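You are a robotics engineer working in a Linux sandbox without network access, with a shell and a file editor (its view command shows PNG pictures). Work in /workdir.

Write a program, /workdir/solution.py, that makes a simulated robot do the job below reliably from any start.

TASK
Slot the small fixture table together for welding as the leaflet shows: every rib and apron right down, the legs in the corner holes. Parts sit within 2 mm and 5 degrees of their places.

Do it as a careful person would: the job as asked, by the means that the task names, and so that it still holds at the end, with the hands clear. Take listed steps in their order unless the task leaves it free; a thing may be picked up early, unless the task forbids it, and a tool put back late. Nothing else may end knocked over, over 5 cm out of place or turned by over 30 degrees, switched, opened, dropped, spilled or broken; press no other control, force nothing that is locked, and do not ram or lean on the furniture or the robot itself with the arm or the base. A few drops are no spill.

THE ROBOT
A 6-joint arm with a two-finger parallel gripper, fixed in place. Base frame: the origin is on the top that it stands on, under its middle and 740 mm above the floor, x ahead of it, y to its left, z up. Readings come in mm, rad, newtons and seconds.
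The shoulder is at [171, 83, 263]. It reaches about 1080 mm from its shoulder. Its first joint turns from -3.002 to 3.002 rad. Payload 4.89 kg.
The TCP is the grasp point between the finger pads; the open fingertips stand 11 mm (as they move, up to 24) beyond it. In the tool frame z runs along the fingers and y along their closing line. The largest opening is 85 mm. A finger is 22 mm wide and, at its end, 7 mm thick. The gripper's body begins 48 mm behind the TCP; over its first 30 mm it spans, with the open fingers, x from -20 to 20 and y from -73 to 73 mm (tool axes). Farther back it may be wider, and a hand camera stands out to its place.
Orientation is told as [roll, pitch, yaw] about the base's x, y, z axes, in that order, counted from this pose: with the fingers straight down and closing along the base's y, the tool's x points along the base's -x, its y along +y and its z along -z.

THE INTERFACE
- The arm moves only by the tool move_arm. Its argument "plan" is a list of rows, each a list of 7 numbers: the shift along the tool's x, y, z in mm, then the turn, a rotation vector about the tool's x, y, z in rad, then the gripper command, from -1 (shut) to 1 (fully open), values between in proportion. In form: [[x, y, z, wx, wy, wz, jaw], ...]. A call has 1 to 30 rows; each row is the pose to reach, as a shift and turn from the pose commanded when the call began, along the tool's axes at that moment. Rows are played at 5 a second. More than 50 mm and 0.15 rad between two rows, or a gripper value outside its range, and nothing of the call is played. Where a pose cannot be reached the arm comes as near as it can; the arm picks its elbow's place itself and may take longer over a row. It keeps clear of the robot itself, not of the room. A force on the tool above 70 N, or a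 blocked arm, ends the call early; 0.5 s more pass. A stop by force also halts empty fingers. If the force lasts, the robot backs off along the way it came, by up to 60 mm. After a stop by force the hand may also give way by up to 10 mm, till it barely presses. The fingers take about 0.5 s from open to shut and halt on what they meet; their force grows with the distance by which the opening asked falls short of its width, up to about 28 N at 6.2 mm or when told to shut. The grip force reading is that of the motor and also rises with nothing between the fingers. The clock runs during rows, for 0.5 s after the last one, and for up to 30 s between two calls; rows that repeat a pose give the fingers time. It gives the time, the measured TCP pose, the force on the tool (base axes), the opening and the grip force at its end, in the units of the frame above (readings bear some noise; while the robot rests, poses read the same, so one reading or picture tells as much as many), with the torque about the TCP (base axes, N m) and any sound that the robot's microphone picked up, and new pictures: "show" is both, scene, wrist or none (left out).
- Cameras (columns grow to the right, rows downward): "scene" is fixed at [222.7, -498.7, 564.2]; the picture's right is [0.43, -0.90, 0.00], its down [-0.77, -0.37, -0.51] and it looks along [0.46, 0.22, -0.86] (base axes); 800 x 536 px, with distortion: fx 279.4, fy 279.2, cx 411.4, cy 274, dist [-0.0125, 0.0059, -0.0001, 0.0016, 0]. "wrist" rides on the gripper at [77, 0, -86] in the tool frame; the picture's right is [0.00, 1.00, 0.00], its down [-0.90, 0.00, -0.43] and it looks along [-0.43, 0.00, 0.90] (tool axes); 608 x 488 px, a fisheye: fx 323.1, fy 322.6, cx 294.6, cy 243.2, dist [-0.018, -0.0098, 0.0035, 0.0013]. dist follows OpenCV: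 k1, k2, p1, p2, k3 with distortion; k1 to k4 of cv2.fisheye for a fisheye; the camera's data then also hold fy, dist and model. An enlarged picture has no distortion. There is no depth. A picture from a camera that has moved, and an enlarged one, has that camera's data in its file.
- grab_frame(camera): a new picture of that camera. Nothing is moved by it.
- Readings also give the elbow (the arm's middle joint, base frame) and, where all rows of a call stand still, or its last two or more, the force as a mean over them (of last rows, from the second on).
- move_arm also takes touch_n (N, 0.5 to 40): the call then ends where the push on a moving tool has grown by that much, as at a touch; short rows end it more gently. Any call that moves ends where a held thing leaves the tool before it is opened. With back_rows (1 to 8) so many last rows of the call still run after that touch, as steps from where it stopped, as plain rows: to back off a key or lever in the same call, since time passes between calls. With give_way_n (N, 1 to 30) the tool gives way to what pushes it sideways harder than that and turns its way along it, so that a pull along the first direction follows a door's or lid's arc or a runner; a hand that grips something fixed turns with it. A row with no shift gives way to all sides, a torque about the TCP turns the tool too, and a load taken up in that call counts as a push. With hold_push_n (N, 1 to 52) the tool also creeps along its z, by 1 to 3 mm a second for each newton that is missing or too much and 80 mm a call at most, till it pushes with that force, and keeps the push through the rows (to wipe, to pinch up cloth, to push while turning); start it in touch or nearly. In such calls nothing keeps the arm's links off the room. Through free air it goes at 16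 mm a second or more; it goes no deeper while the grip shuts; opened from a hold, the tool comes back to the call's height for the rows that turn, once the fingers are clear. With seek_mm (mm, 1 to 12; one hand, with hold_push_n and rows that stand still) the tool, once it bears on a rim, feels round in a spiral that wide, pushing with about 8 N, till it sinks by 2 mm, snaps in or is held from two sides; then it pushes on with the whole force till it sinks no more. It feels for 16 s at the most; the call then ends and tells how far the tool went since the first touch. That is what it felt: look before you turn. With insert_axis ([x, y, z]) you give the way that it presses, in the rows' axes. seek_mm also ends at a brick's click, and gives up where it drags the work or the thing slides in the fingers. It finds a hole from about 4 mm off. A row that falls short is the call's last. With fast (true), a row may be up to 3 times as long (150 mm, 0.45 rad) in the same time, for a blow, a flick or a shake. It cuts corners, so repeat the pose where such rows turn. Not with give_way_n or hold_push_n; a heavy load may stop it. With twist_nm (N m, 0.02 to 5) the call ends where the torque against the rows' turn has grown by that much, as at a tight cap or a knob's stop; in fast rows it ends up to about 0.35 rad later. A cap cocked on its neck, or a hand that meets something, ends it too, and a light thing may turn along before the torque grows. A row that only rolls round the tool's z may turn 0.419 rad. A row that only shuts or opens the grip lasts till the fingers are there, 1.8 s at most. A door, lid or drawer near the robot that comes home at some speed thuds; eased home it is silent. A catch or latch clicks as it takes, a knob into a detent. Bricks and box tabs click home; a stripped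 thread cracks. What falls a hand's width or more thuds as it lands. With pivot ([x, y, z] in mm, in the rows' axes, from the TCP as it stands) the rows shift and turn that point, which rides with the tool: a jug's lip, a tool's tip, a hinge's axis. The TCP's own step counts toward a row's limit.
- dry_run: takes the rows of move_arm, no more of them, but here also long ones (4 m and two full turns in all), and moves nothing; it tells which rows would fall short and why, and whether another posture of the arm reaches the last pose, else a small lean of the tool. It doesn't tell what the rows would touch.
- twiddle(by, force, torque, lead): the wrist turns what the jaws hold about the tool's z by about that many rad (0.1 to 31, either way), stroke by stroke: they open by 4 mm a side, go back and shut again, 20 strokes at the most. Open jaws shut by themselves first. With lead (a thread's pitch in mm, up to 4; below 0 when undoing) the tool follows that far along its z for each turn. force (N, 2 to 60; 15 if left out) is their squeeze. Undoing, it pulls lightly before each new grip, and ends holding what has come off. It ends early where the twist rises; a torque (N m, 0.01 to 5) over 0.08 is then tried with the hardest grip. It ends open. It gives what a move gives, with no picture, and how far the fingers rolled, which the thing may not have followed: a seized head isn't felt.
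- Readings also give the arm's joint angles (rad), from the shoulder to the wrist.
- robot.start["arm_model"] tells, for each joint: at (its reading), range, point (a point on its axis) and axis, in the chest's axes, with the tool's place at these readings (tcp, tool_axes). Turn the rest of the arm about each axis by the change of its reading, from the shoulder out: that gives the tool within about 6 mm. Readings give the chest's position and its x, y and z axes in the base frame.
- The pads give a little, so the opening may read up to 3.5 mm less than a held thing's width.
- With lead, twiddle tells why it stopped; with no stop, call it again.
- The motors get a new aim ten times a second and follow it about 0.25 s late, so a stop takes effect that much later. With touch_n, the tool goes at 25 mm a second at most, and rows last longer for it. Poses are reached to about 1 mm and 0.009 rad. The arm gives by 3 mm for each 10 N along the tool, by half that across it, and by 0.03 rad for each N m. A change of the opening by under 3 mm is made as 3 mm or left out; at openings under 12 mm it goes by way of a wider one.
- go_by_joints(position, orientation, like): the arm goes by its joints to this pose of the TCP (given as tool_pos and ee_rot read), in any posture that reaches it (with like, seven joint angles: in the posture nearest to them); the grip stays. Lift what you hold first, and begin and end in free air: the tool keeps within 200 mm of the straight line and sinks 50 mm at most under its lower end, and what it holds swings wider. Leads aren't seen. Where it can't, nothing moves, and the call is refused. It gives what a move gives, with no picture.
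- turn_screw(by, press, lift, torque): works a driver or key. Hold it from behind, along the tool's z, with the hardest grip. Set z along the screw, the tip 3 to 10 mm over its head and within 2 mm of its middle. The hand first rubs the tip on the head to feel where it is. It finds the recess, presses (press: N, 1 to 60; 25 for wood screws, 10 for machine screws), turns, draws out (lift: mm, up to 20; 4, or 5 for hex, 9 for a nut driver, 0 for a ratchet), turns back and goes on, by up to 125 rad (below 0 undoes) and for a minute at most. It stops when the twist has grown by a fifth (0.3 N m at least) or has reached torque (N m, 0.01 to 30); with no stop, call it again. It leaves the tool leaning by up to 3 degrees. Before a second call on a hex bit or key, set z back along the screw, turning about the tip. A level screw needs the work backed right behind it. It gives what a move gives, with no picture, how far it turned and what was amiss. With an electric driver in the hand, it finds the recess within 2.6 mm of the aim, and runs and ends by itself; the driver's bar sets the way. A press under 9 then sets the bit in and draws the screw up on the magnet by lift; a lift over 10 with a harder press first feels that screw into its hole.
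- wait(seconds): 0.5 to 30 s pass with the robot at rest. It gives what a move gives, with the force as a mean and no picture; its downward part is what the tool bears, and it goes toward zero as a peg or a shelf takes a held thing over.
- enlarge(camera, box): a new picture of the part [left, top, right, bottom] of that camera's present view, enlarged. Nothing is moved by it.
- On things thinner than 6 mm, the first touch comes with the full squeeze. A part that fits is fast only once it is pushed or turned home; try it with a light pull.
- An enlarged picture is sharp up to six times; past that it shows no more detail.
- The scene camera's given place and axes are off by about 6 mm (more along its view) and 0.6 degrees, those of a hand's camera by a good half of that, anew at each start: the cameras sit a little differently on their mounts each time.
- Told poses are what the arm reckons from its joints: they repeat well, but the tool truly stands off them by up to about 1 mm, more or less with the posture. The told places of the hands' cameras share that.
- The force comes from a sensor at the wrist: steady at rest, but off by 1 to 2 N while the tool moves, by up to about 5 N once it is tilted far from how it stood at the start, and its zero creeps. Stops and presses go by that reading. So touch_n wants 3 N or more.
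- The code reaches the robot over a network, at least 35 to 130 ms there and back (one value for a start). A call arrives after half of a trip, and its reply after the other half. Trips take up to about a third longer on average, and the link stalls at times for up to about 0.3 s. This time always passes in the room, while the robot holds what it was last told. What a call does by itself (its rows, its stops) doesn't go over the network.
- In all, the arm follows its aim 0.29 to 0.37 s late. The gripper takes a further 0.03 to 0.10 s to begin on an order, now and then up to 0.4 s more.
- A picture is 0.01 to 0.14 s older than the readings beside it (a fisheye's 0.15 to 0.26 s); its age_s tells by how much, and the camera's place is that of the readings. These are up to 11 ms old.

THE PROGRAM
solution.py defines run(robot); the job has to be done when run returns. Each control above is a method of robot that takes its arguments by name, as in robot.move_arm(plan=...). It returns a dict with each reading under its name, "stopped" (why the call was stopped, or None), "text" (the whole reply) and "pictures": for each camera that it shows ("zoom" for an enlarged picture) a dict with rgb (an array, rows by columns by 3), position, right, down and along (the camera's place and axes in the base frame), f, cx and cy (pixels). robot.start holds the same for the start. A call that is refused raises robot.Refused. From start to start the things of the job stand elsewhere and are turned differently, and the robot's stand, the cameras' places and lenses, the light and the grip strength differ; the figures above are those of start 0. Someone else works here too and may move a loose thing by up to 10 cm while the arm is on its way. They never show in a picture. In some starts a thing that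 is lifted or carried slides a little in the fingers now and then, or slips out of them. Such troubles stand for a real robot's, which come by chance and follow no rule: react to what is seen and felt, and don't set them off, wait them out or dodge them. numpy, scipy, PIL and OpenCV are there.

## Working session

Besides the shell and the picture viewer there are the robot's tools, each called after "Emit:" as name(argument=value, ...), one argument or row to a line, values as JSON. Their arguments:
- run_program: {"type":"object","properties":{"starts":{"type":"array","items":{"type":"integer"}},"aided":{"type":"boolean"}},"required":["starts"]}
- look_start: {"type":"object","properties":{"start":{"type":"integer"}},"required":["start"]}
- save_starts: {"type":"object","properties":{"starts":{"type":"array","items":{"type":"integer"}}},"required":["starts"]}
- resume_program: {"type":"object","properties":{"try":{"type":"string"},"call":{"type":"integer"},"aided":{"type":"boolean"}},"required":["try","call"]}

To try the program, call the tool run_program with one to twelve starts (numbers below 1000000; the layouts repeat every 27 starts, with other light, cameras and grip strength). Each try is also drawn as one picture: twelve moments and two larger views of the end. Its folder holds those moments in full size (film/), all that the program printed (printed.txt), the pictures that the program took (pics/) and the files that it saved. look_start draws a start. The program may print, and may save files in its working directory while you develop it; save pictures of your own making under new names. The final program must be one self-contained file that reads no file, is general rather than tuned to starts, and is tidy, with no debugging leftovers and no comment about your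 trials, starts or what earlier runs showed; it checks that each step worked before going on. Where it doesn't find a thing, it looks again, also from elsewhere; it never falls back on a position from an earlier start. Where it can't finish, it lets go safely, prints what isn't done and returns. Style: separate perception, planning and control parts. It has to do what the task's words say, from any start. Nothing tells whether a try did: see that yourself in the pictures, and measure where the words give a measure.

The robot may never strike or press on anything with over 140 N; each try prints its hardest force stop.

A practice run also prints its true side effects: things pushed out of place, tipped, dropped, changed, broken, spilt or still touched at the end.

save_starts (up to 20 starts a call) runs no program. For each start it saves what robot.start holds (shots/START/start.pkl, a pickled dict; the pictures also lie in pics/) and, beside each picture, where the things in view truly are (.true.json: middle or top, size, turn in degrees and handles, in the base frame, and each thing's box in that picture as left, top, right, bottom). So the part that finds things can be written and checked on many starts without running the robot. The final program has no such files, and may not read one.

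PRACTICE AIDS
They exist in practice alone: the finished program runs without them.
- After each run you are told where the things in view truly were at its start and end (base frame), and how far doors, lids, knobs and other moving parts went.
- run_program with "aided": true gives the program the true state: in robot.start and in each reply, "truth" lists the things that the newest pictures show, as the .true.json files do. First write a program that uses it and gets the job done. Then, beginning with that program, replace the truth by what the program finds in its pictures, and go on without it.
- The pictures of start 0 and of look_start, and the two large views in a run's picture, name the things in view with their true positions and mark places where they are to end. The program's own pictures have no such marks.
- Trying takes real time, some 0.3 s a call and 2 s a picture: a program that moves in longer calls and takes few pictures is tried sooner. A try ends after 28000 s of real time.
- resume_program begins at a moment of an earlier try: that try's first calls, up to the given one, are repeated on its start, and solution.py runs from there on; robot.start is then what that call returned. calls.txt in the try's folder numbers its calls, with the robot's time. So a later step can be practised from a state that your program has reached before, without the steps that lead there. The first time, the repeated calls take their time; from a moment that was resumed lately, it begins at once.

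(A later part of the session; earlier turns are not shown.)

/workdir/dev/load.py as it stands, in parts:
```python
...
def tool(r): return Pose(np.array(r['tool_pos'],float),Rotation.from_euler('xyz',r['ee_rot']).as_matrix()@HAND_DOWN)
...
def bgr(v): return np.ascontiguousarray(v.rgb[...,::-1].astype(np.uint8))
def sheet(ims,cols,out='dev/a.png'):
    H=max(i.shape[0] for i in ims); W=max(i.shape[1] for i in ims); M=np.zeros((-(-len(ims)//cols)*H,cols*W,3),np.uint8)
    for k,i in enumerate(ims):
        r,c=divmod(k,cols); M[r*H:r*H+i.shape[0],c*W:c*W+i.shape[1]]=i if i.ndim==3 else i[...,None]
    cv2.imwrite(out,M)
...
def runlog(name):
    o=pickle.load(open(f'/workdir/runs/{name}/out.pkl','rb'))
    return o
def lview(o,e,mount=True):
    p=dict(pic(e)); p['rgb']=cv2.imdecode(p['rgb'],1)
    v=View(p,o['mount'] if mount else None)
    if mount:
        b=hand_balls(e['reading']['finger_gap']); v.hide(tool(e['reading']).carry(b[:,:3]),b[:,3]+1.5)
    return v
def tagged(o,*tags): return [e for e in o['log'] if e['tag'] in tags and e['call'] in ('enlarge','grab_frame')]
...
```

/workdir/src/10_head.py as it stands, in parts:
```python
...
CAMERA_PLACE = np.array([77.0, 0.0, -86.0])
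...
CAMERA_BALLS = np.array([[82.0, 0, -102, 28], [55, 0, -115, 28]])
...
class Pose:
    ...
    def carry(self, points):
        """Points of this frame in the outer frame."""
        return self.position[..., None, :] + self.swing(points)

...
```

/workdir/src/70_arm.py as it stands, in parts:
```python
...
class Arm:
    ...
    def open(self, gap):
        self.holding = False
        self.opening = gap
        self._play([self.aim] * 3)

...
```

View /workdir/dev/a.png

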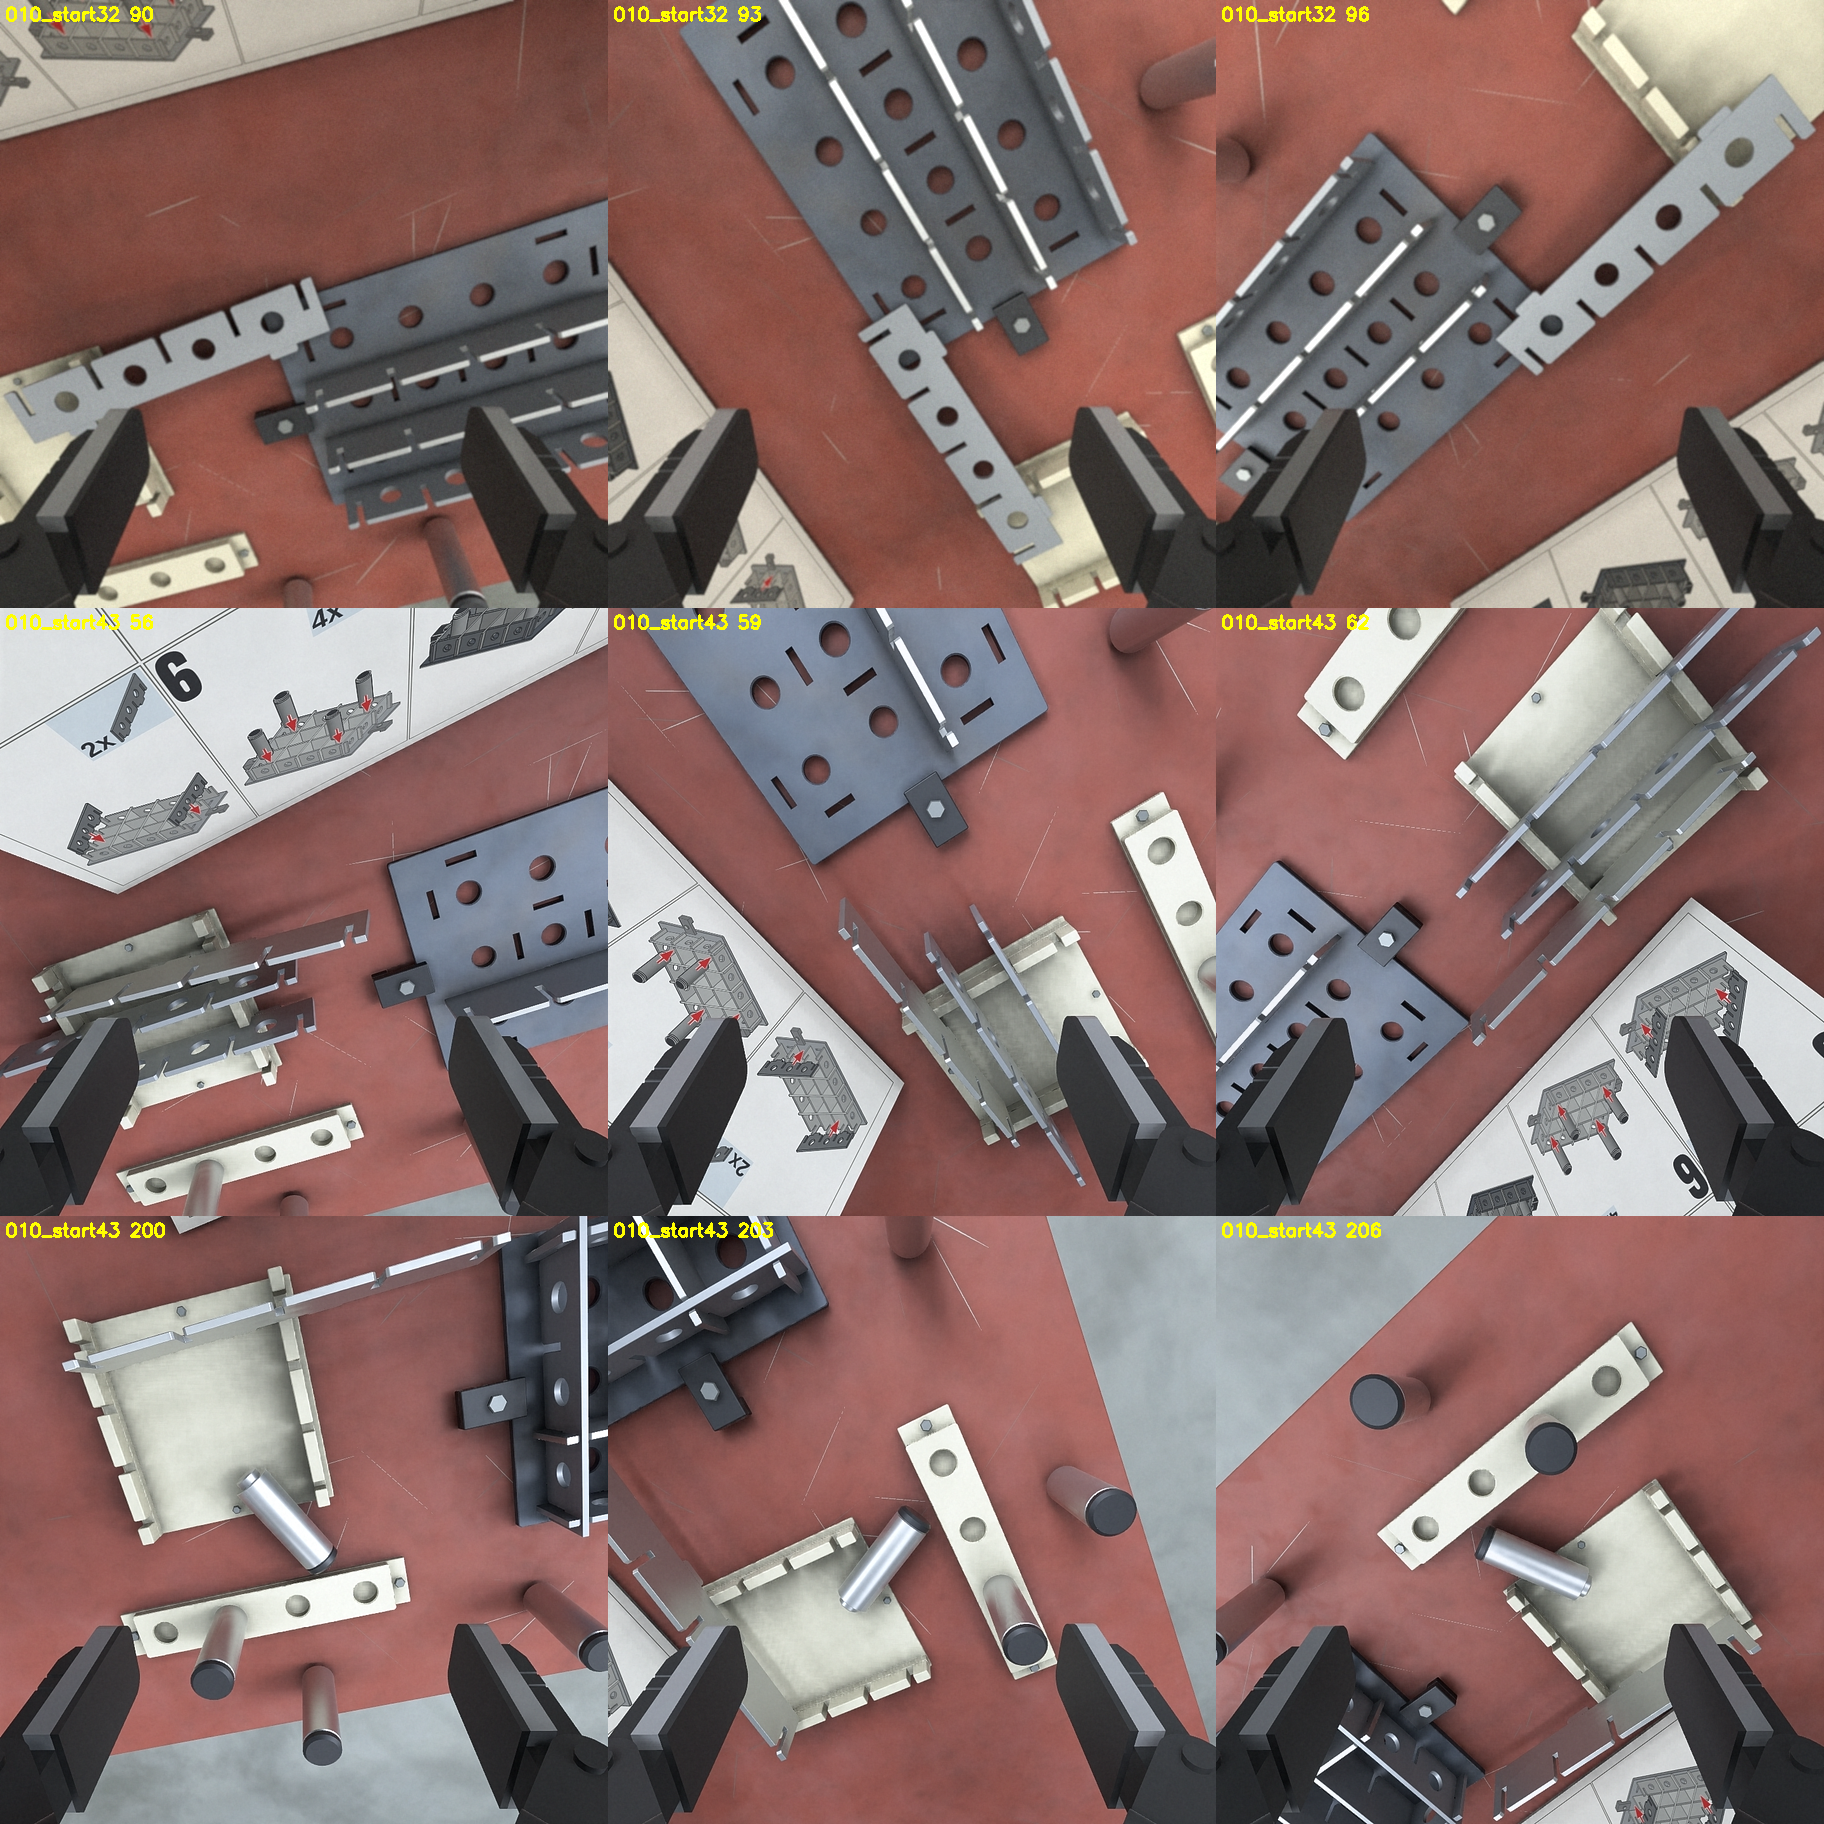

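```bash
cd /workdir && python - <<'E'
exec(open('dev/load.py').read())
o=runlog('010_start46'); L=o['log']; h=tagged(o,'hover')[7]; i=h['n']-1
for e in L[i-1:i+9]:
    r=e['reading']; print(e['n'],e['call'],len(e['kw'].get('plan',[])),r['tool_pos'],r['ee_rot'],r['wrist_force'],r['torque'],(e.get('stopped') or '')[:200])
a=[e for e in tagged(o,'after') if e['n']>h['n']][0]
s=tagged(o,'scene')[0]
ims=[bgr(lview(o,h)),bgr(lview(o,a))]
for n in ('010_start46','010_start43','010_start29','010_start30'):
    o=runlog(n); s=tagged(o,'scene')[0]; v=lview(o,s,False); T=tool(s['reading'])
    f=lambda p: (lambda l: l[...,:2]/l[...,2:]*v.focal+v.centre)((p-v.position)@v.axes)
    c=f(T.carry(np.array([[40,0,-80.]])))[0]; d=np.linalg.norm(T.position-v.position); r=int(130/d*v.focal[0]); k=304/r
    A=np.array([[k,0,304-k*c[0]],[0,k,304-k*c[1]]]); im=cv2.warpAffine(bgr(v),A,(608,608),flags=cv2.INTER_CUBIC); im=np.clip(255*(im/255.)**.6,0,255).astype(np.uint8)
    for b in CAMERA_BALLS:
        w=T.carry(b[None,:3]); p=A@[*f(w)[0],1]; cv2.circle(im,(int(p[0]),int(p[1])),int(b[3]/np.linalg.norm(w-v.position)*v.focal[0]*k),(0,255,0))
    p=A@[*f(T.carry(CAMERA_PLACE[None]))[0],1]; cv2.circle(im,(int(p[0]),int(p[1])),3,(0,0,255),-1)
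    ims.append(im)
sheet(ims,3)
E
```

```text
153 move_arm 4 [284.1, -651.3, 94.6] [-0.009, 0.167, -0.002] [-0.1, 0.0, -1.1] [-0.02, -0.06, 0.05] 
154 enlarge 0 [284.1, -651.3, 94.6] [-0.009, 0.167, -0.002] [-0.1, 0.0, -1.1] [-0.02, -0.06, 0.05] 
155 move_arm 3 [283.8, -650.4, 95.0] [-0.009, 0.167, -0.002] [-0.2, 0.4, -1.3] [-0.08, -0.08, 0.06] 
156 move_arm 2 [283.7, -650.3, 94.2] [-0.009, 0.167, -0.002] [0.1, 0.0, -1.3] [-0.04, -0.04, 0.04] 
157 move_arm 2 [283.7, -650.4, 94.2] [-0.009, 0.167, -0.002] [0.0, 0.1, -1.3] [-0.05, -0.06, 0.05] 
158 move_arm 2 [283.7, -650.3, 94.6] [-0.009, 0.167, -0.002] [0.0, 0.2, -1.3] [-0.06, -0.06, 0.04] 
159 move_arm 26 [283.7, -650.4, 66.8] [-0.009, 0.166, 0.007] [0.4, 0.5, -1.7] [-0.08, -0.08, 0.05] stopped in row 17: the force on the tool changed by as much as was asked; the commanded pose now lies on the row's line, as far along as the tool got
160 move_arm 4 [285.5, -649.5, 60.3] [-0.016, 0.174, 0.004] [0.3, -0.7, -1.6] [-0.05, -0.14, 0.01] stopped in row 4: it sank and bears again, or is held from two sides; the commanded pose is now the measured one
161 move_arm 3 [285.5, -649.5, 60.2] [-0.016, 0.174, 0.004] [-0.1, 0.1, 0.4] [-0.04, -0.07, 0.02] 
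162 move_arm 6 [285.3, -649.6, 135.4] [-0.016, 0.174, 0.004] [0.4, 0.3, -0.1] [-0.07, 0.02, 0.03] 
```

View /workdir/dev/a.png

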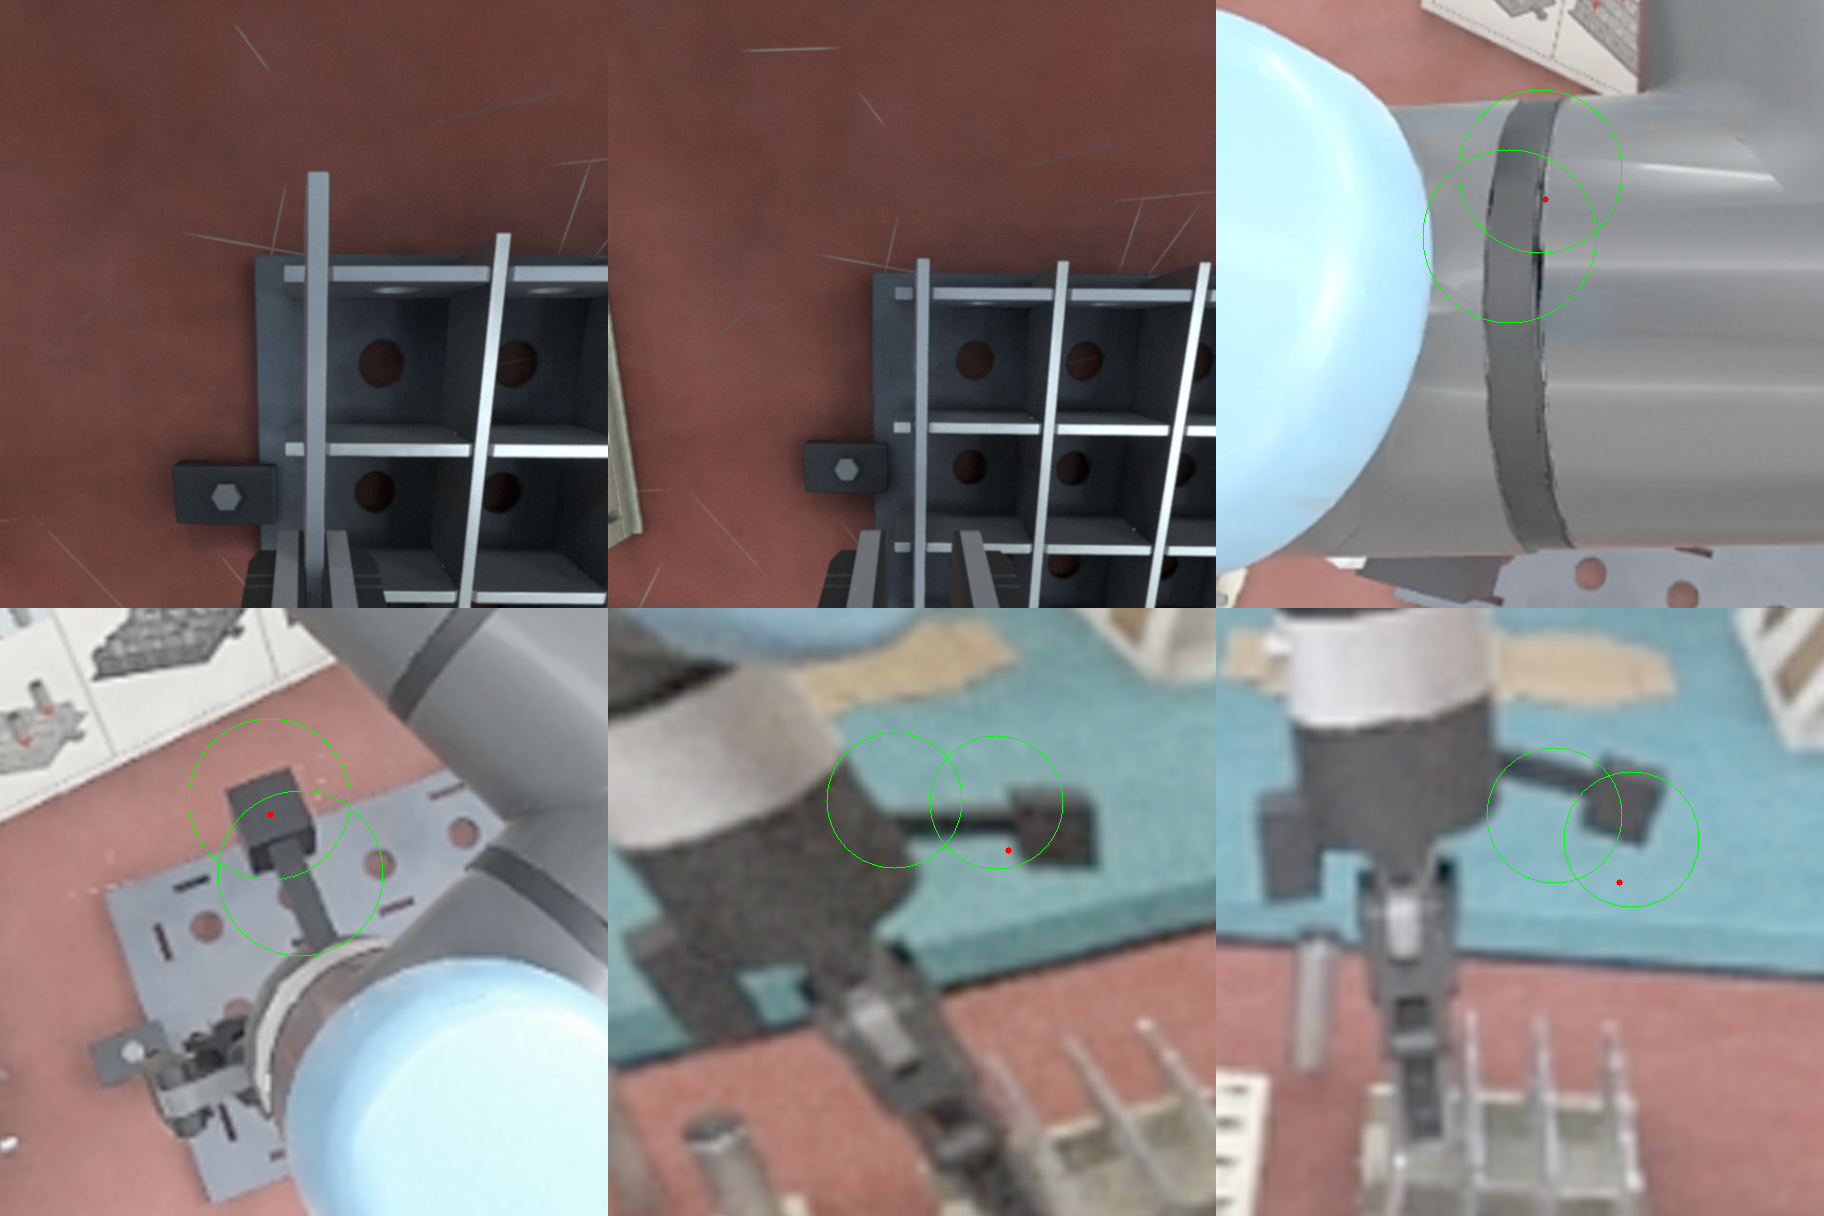

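```bash
cd /workdir; wc -l src/*.py dev/*.py; cat src/10_head.py src/20_view.py
```

```text
  172 src/10_head.py
  162 src/20_view.py
  112 src/30_plate.py
  162 src/40_part.py
  136 src/50_leg.py
  135 src/60_reach.py
  106 src/65_grasp.py
  104 src/70_arm.py
   50 dev/armlib.py
   26 dev/base.py
   85 dev/collect.py
   42 dev/exp1.py
  127 dev/exp2.py
   26 dev/kin.py
   27 dev/load.py
   10 dev/mont.py
   15 dev/rec.py
    8 dev/showk.py
   15 dev/t1.py
   14 dev/t10.py
   11 dev/t11.py
   23 dev/t12.py
   16 dev/t13.py
   12 dev/t14.py
   29 dev/t15.py
   28 dev/t2.py
   41 dev/t3.py
    8 dev/t4.py
   13 dev/t5.py
   11 dev/t6.py
   16 dev/t7.py
   18 dev/t8.py
   11 dev/t9.py
 1771 total
"""Slots the small fixture table together: long ribs, long aprons, cross ribs, end aprons, legs.

Lengths are in mm, angles in rad, forces in N; places are in the robot's base frame.
"""
import itertools
from dataclasses import dataclass

import cv2
import numpy as np
from scipy import ndimage
from scipy.optimize import least_squares
from scipy.spatial.transform import Rotation

# ======================================================================================
# The kit and the hand
# ======================================================================================

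# Top plate, in its own frame: u along it, v across it.
PLATE_SIZE = (243.5, 173.4)
PLATE_TOP = 6.0
HOLE_RADIUS = 8.5
HOLES = [(u, v) for u in (-75, -25, 25, 75) for v in (-50, 0, 50)]
CORNER_HOLES = [(u, v) for u in (-75, 75) for v in (-50, 50)]
SLOT_SIZE = (20.55, 4.55)
SLOTS_ALONG = [(s * a, t * a) for a in (25, 75) for s in (-1, 1) for t in (-1, 1)]
SLOTS_ACROSS = [(u, 0) for u in (-50, 0, 50)] + [(u, v) for u in (-100, 100) for v in (-50, 50)]

# Ribs and aprons, in their own frame: x along them, z up, the origin in the top edge's middle.
THICKNESS = 4.0
BODY_HEIGHT = 40.0
TAB_HEIGHT = 5.5
NOTCH_DEPTH = 20.0
RACK_PITCH = 36.0
RACKED_TOP = 49.5
SEATED_TOP = PLATE_TOP + BODY_HEIGHT


@dataclass(frozen=True)
class Kind:
    name: str
    length: float
    lengthwise: bool  # runs along the plate and has its notches at the top
    notches: tuple
    tabs: tuple
    holes: tuple
    places: tuple  # (u, v) of its middle on the plate


LONG_RIB = Kind("long rib", 220, True, (-100, -50, 0, 50, 100), (-25, 25), (), ((0, -25), (0, 25)))
LONG_APRON = Kind("long apron", 220, True, (-100, -50, 0, 50, 100), (-75, 75), (-75, -25, 25, 75),
                  ((0, -75), (0, 75)))
CROSS_RIB = Kind("cross rib", 170, False, (-75, -25, 25, 75), (0,), (), ((0, 0), (-50, 0), (50, 0)))
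END_APRON = Kind("end apron", 170, False, (-75, -25, 25, 75), (-50, 50), (-50, 0, 50), ((-100, 0), (100, 0)))
LEAFLET_ORDER = (LONG_RIB, LONG_APRON, CROSS_RIB, END_APRON)

# Legs, in their own frame: the origin in the middle of the black cap's top, z up through it.
LEG_COUNT = 4
LEG_LENGTH = 81.5
LEG_RADIUS = 12.5
CAP_HEIGHT = 6.0
SPIGOT_HEIGHT = 5.5

# The hand, in the tool frame.
FULL_GAP = 85.0
PAD_WIDTH = 22.0
CAMERA_PLACE = np.array([77.0, 0.0, -86.0])
CAMERA_SIGHT = np.array([-0.43, 0.0, 0.903])
CAMERA_BALLS = np.array([[82.0, 0, -102, 28], [55, 0, -115, 28]])
WRIST_RADIUS = 60.0
TRAVEL_MARGIN = 12.0

UP = np.array([0.0, 0.0, 1.0])
HAND_DOWN = np.diag([-1.0, 1.0, -1.0])


def unit(v):
    v = np.asarray(v, float)
    return v / np.linalg.norm(v, axis=-1, keepdims=True)


def turn(rotvec):
    return Rotation.from_rotvec(rotvec).as_matrix()


def rotvec(matrix):
    return Rotation.from_matrix(matrix).as_rotvec()


def heading(angle):
    return np.array([np.cos(angle), np.sin(angle), 0.0])


def wrap(angle, period=2 * np.pi):
    return (angle + period / 2) % period - period / 2


def tilt_of(direction):
    """The angle between a direction and the vertical."""
    return np.arccos(np.clip(direction[..., 2], -1, 1))


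def hand_axes(yaw, lean=0.0):
    """Tool axes of a hand that points down; a positive lean raises the camera's side."""
    return turn(UP * yaw) @ turn([0.0, lean, 0.0]) @ HAND_DOWN


def axes_about(z):
    """Axes with this z; their x is level."""
    x = unit(np.cross(UP, z) + [1e-9, 0, 0])
    return np.stack([x, np.cross(z, x), z], -1)


def fingertip(gap):
    """How far the fingertips stand beyond the TCP at this opening."""
    return np.sqrt(57.15 ** 2 - (gap / 2 - 4.9) ** 2) - 32.5


def hand_balls(gap):
    """The gripper and its camera as balls: rows of x, y, z and radius in the tool frame."""
    face, tip = gap / 2, fingertip(gap)
    knuckle = np.array([56 + gap / 14, -64 - 23 * (gap / FULL_GAP) ** 1.5])
    heel, joint = np.array([face + 25.7, tip - 51.4]), np.array([face + 7.8, tip - 44.8])
    finger = [(x, face + y, tip, 0) for x in (-11, 11) for y in (0, 7)]
    finger += [(x, face + 3.6, tip - z, 3.6) for x in (-7.5, 0, 7.5) for z in (3.6, 10, 17, 24, 31)]
    for start, end, width, radius, count in (((face + 7, tip - 24), joint, 7, 6.5, 3), (joint, heel, 7, 7, 3),
                                             (heel, knuckle, 7, 7, 6), (joint, (13, -77), 12.5, 7, 6)):
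        finger += [(x, y, z, radius) for y, z in np.linspace(start, end, count) for x in (-width, 0, width)]
    palm = [(x, y, -61, 13) for x in (-8, 8) for y in (-26, -9, 9, 26)]
    body = [(0, 0, z, 42) for z in (-108, -135, -165, -200)]
    return np.concatenate([finger, np.multiply(finger, [1, -1, 1, 1]), palm, body])


@dataclass
class Pose:
    """A place and axes; both may carry leading dimensions for many poses at once."""
    position: np.ndarray
    axes: np.ndarray

    def __matmul__(self, other):
        return Pose(self.position + (self.axes @ other.position[..., None])[..., 0], self.axes @ other.axes)

    def __getitem__(self, index):
        return Pose(self.position[index], self.axes[index])

    def inverse(self):
        return Pose(-self.position @ self.axes, self.axes.T)

    def carry(self, points):
        """Points of this frame in the outer frame."""
        return self.position[..., None, :] + self.swing(points)

    def swing(self, directions):
        return np.asarray(directions, float) @ np.swapaxes(self.axes, -1, -2)

    def shifted(self, shift):
        return Pose(self.position + shift, self.axes)

    def nudged(self, change):
        """Shifted along and turned about its own axes by rows of (x, y, z, wx, wy, wz)."""
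        change = np.asarray(change, float)
        return self @ Pose(change[..., :3], turn(change[..., 3:]))


def combinations(*ranges):
    return np.stack(np.meshgrid(*ranges, indexing="ij"), -1).reshape(-1, len(ranges)).astype(float)


def span(half, step):
    """Values from -half to half."""
    return np.arange(-round(half / step), round(half / step) + 1) * step


# ======================================================================================
# Perception: pictures
# ======================================================================================

EDGE_CONTRAST = 20.0  # grey levels of an edge that counts by half


class View:
    """A picture with its camera. `mount` is the shift and turn from the told to the true camera."""

    def __init__(self, picture, mount=None):
        self.rgb = np.asarray(picture["rgb"], np.float32)
        self.hidden = np.zeros(self.rgb.shape[:2], bool)
        self.cache = {}
        self.size = self.rgb.shape[1::-1]
        self.focal = np.array([picture["f"], picture.get("fy", picture["f"])], float)
        self.centre = np.array([picture["cx"], picture["cy"]], float)
        self.fisheye = picture.get("model") == "fisheye"
        self.dist = np.array(picture.get("dist", np.zeros(5)), float)
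        self.told_position = np.array(picture["position"], float)
        left, _, right = np.linalg.svd(np.column_stack([picture[k] for k in ("right", "down", "along")]))
        self.told_axes = left @ right
        self.set_mount(np.zeros(6) if mount is None else mount)

    def set_mount(self, mount):
        self.position = self.told_position + self.told_axes @ mount[:3]
        self.axes = self.told_axes @ turn(mount[3:])

    def project(self, points):
        local = (np.asarray(points, float) - self.position) @ self.axes
        if self.fisheye:
            off = np.maximum(np.hypot(local[..., 0], local[..., 1]), 1e-9)
            angle = np.arctan2(off, local[..., 2])
            flat = local[..., :2] * (self._bent(np.minimum(angle, 1.6)) / off)[..., None]
        else:
            flat = local[..., :2] / np.maximum(local[..., 2:], 1e-3)
        return flat * self.focal + self.centre

    def _bent(self, angle):
        return angle * np.polyval([*self.dist[3::-1], 1.0], angle ** 2)

    def rays(self, pixels):
        flat = (np.asarray(pixels, float) - self.centre) / self.focal
        if self.fisheye:
            off = np.maximum(np.linalg.norm(flat, axis=-1, keepdims=True), 1e-9)
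            table = np.linspace(0, 1.6, 400)
            angle = np.interp(off, self._bent(table), table)
            local = np.concatenate([flat / off * np.sin(angle), np.cos(angle)], -1)
        else:
            local = unit(np.concatenate([flat, np.ones_like(flat[..., :1])], -1))
        return local @ self.axes.T

    def on_level(self, pixels, z):
        """Where the rays through these pixels meet the level z."""
        rays = self.rays(pixels)
        return self.position + rays * ((z - self.position[2]) / np.minimum(rays[..., 2:], -1e-3))

    def hide(self, centres, radii):
        """Marks what these balls cover, and a fisheye's dark rim, as hidden."""
        mask = np.zeros(self.hidden.shape, np.uint8)
        sight = centres - self.position
        rims = self.project(centres + unit(np.cross(sight, self.axes[:, 0])) * radii[:, None])
        for pixel, rim, ahead in zip(self.project(centres), rims, unit(sight) @ self.axes[:, 2]):
            if ahead > 0.4:
                cv2.circle(mask, tuple(int(c) for c in pixel), int(np.linalg.norm(rim - pixel)) + 1, 1, -1)
        if self.fisheye:
            rows, columns = np.indices(mask.shape)
            mask[np.hypot(columns - self.centre[0], rows - self.centre[1]) > 1.03 * self.focal[0]] = 1
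        self.hidden |= mask > 0

    def clear(self, pixels, margin=2.0):
        """Whether these pixels lie within the picture and beside the hand."""
        kept = np.clip(pixels, margin, np.array(self.size) - 1 - margin)
        column, row = np.moveaxis((kept + 0.5).astype(int), -1, 0)
        return (kept == pixels).all(-1) & ~self.hidden[row, column]

    def gradient_products(self, blur):
        """Products of the blurred picture's slopes, scaled to the squared height of a step."""
        if blur not in self.cache:
            soft = cv2.GaussianBlur(self.rgb, (0, 0), blur)
            dx, dy = (cv2.Sobel(soft, cv2.CV_32F, *order) * (np.hypot(blur, 0.9) * 2.5 / 8)
                      for order in ((1, 0), (0, 1)))
            self.cache[blur] = np.dstack([(a * b).mean(-1) for a, b in ((dx, dx), (dx, dy), (dy, dy))]
                                             ).astype(np.float32)
        return self.cache[blur]


def sample(image, pixels):
    """Bilinear values of an image at these pixels."""
    rows = np.clip(pixels, -1e4, 1e4).astype(np.float32).reshape(-1, *pixels.shape[-2:])
    values = cv2.remap(image, rows, None, cv2.INTER_LINEAR, borderMode=cv2.BORDER_REPLICATE)
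    return values.reshape(pixels.shape[:-1] + image.shape[2:])


def image_normals(view, points, tangents):
    """The pixels of points on edges, and the unit normals of these edges in the picture."""
    pixels = view.project(points)
    along = unit(view.project(points + 0.05 * tangents) - pixels + 1e-9)
    return pixels, along[..., ::-1] * [-1, 1]


def find_edges(view, image, points, tangents, reach):
    """Seeks a step in `image` within `reach` pixels across each edge point.

    Returns the pixels found, the normals there and the height of each step (0 where there is
    none). In a one-channel image the side to the tangent's left has to be the brighter one.
    """
    pixels, normals = image_normals(view, points, tangents)
    steps = np.arange(-reach - 1.5, reach + 1.51, 0.25)
    line = pixels[:, None] + steps[None, :, None] * normals[:, None]
    sideways = normals[:, None, ::-1] * [1, -1]
    profile = sum(sample(image, line + s * sideways) for s in (-1, 0, 1)) / 3
    slope = -ndimage.gaussian_filter1d(profile, 3.0, axis=1, order=1, mode="nearest") * 10
    if slope.ndim == 3:
        slope = np.sqrt((slope ** 2).mean(2))
    is_peak = (slope[:, 6:-6] >= slope[:, 5:-7]) & (slope[:, 6:-6] >= slope[:, 7:-5])
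    nearness = 1 / (1 + (steps[6:-6] / reach) ** 2)
    best = 6 + np.argmax(slope[:, 6:-6] * is_peak * nearness, axis=1)
    before, peak, after = (slope[np.arange(len(best)), best + k] for k in (-1, 0, 1))
    found = (peak >= before) & (peak >= after) & view.clear(pixels, reach + 3)
    offset = steps[best] + 0.125 * (after - before) / np.maximum(2 * peak - before - after, 1e-6) * found
    return pixels + offset[:, None] * normals, normals, np.maximum(peak, 0) * found


def edge_support(view, points, tangents, blur):
    """How well the picture bears out each edge point (0 to 1), and whether it can show it at all."""
    pixels, normals = image_normals(view, points, tangents)
    xx, xy, yy = np.moveaxis(sample(view.gradient_products(blur), pixels), -1, 0)
    nx, ny = normals[..., 0], normals[..., 1]
    across = xx * nx * nx + 2 * xy * nx * ny + yy * ny * ny
    excess = np.sqrt(np.maximum(across - 4 * (xx + yy - across), 0))
    seen = view.clear(pixels)
    return excess / (excess + EDGE_CONTRAST) * seen, seen


def level_grid(middle, half, scale, z, angle=0.0):
    """Points of a level grid with `scale` points a mm; its columns run along `angle`."""
    along, across = (np.arange(-h * scale, h * scale + 0.5) / scale for h in half)
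    origin = np.array([middle[0], middle[1], z], float)
    return origin + along[None, :, None] * heading(angle) + across[:, None, None] * heading(angle + np.pi / 2)


def redness(rgb):
    """High on the bench top, near zero on grey things."""
    return (rgb[..., 0] - (rgb[..., 1] + rgb[..., 2]) / 2) / (rgb.sum(-1) + 30)


def best_apart(places, scores, distance, count):
    """Indices of the best places that lie at least `distance` from each other."""
    chosen, scores = [], np.array(scores, float)
    while len(chosen) < count and scores.size and scores.max() > 0:
        chosen.append(int(np.argmax(scores)))
        scores[np.linalg.norm(places - places[chosen[-1]], axis=-1) < distance] = 0
    return chosen


def edge_misfit(view, points, edges):
    """Distance in pixels from projected points to the edges that were found for them."""
    pixels, normals, weight = edges
    return ((view.project(points) - pixels) * normals).sum(1) * weight
```

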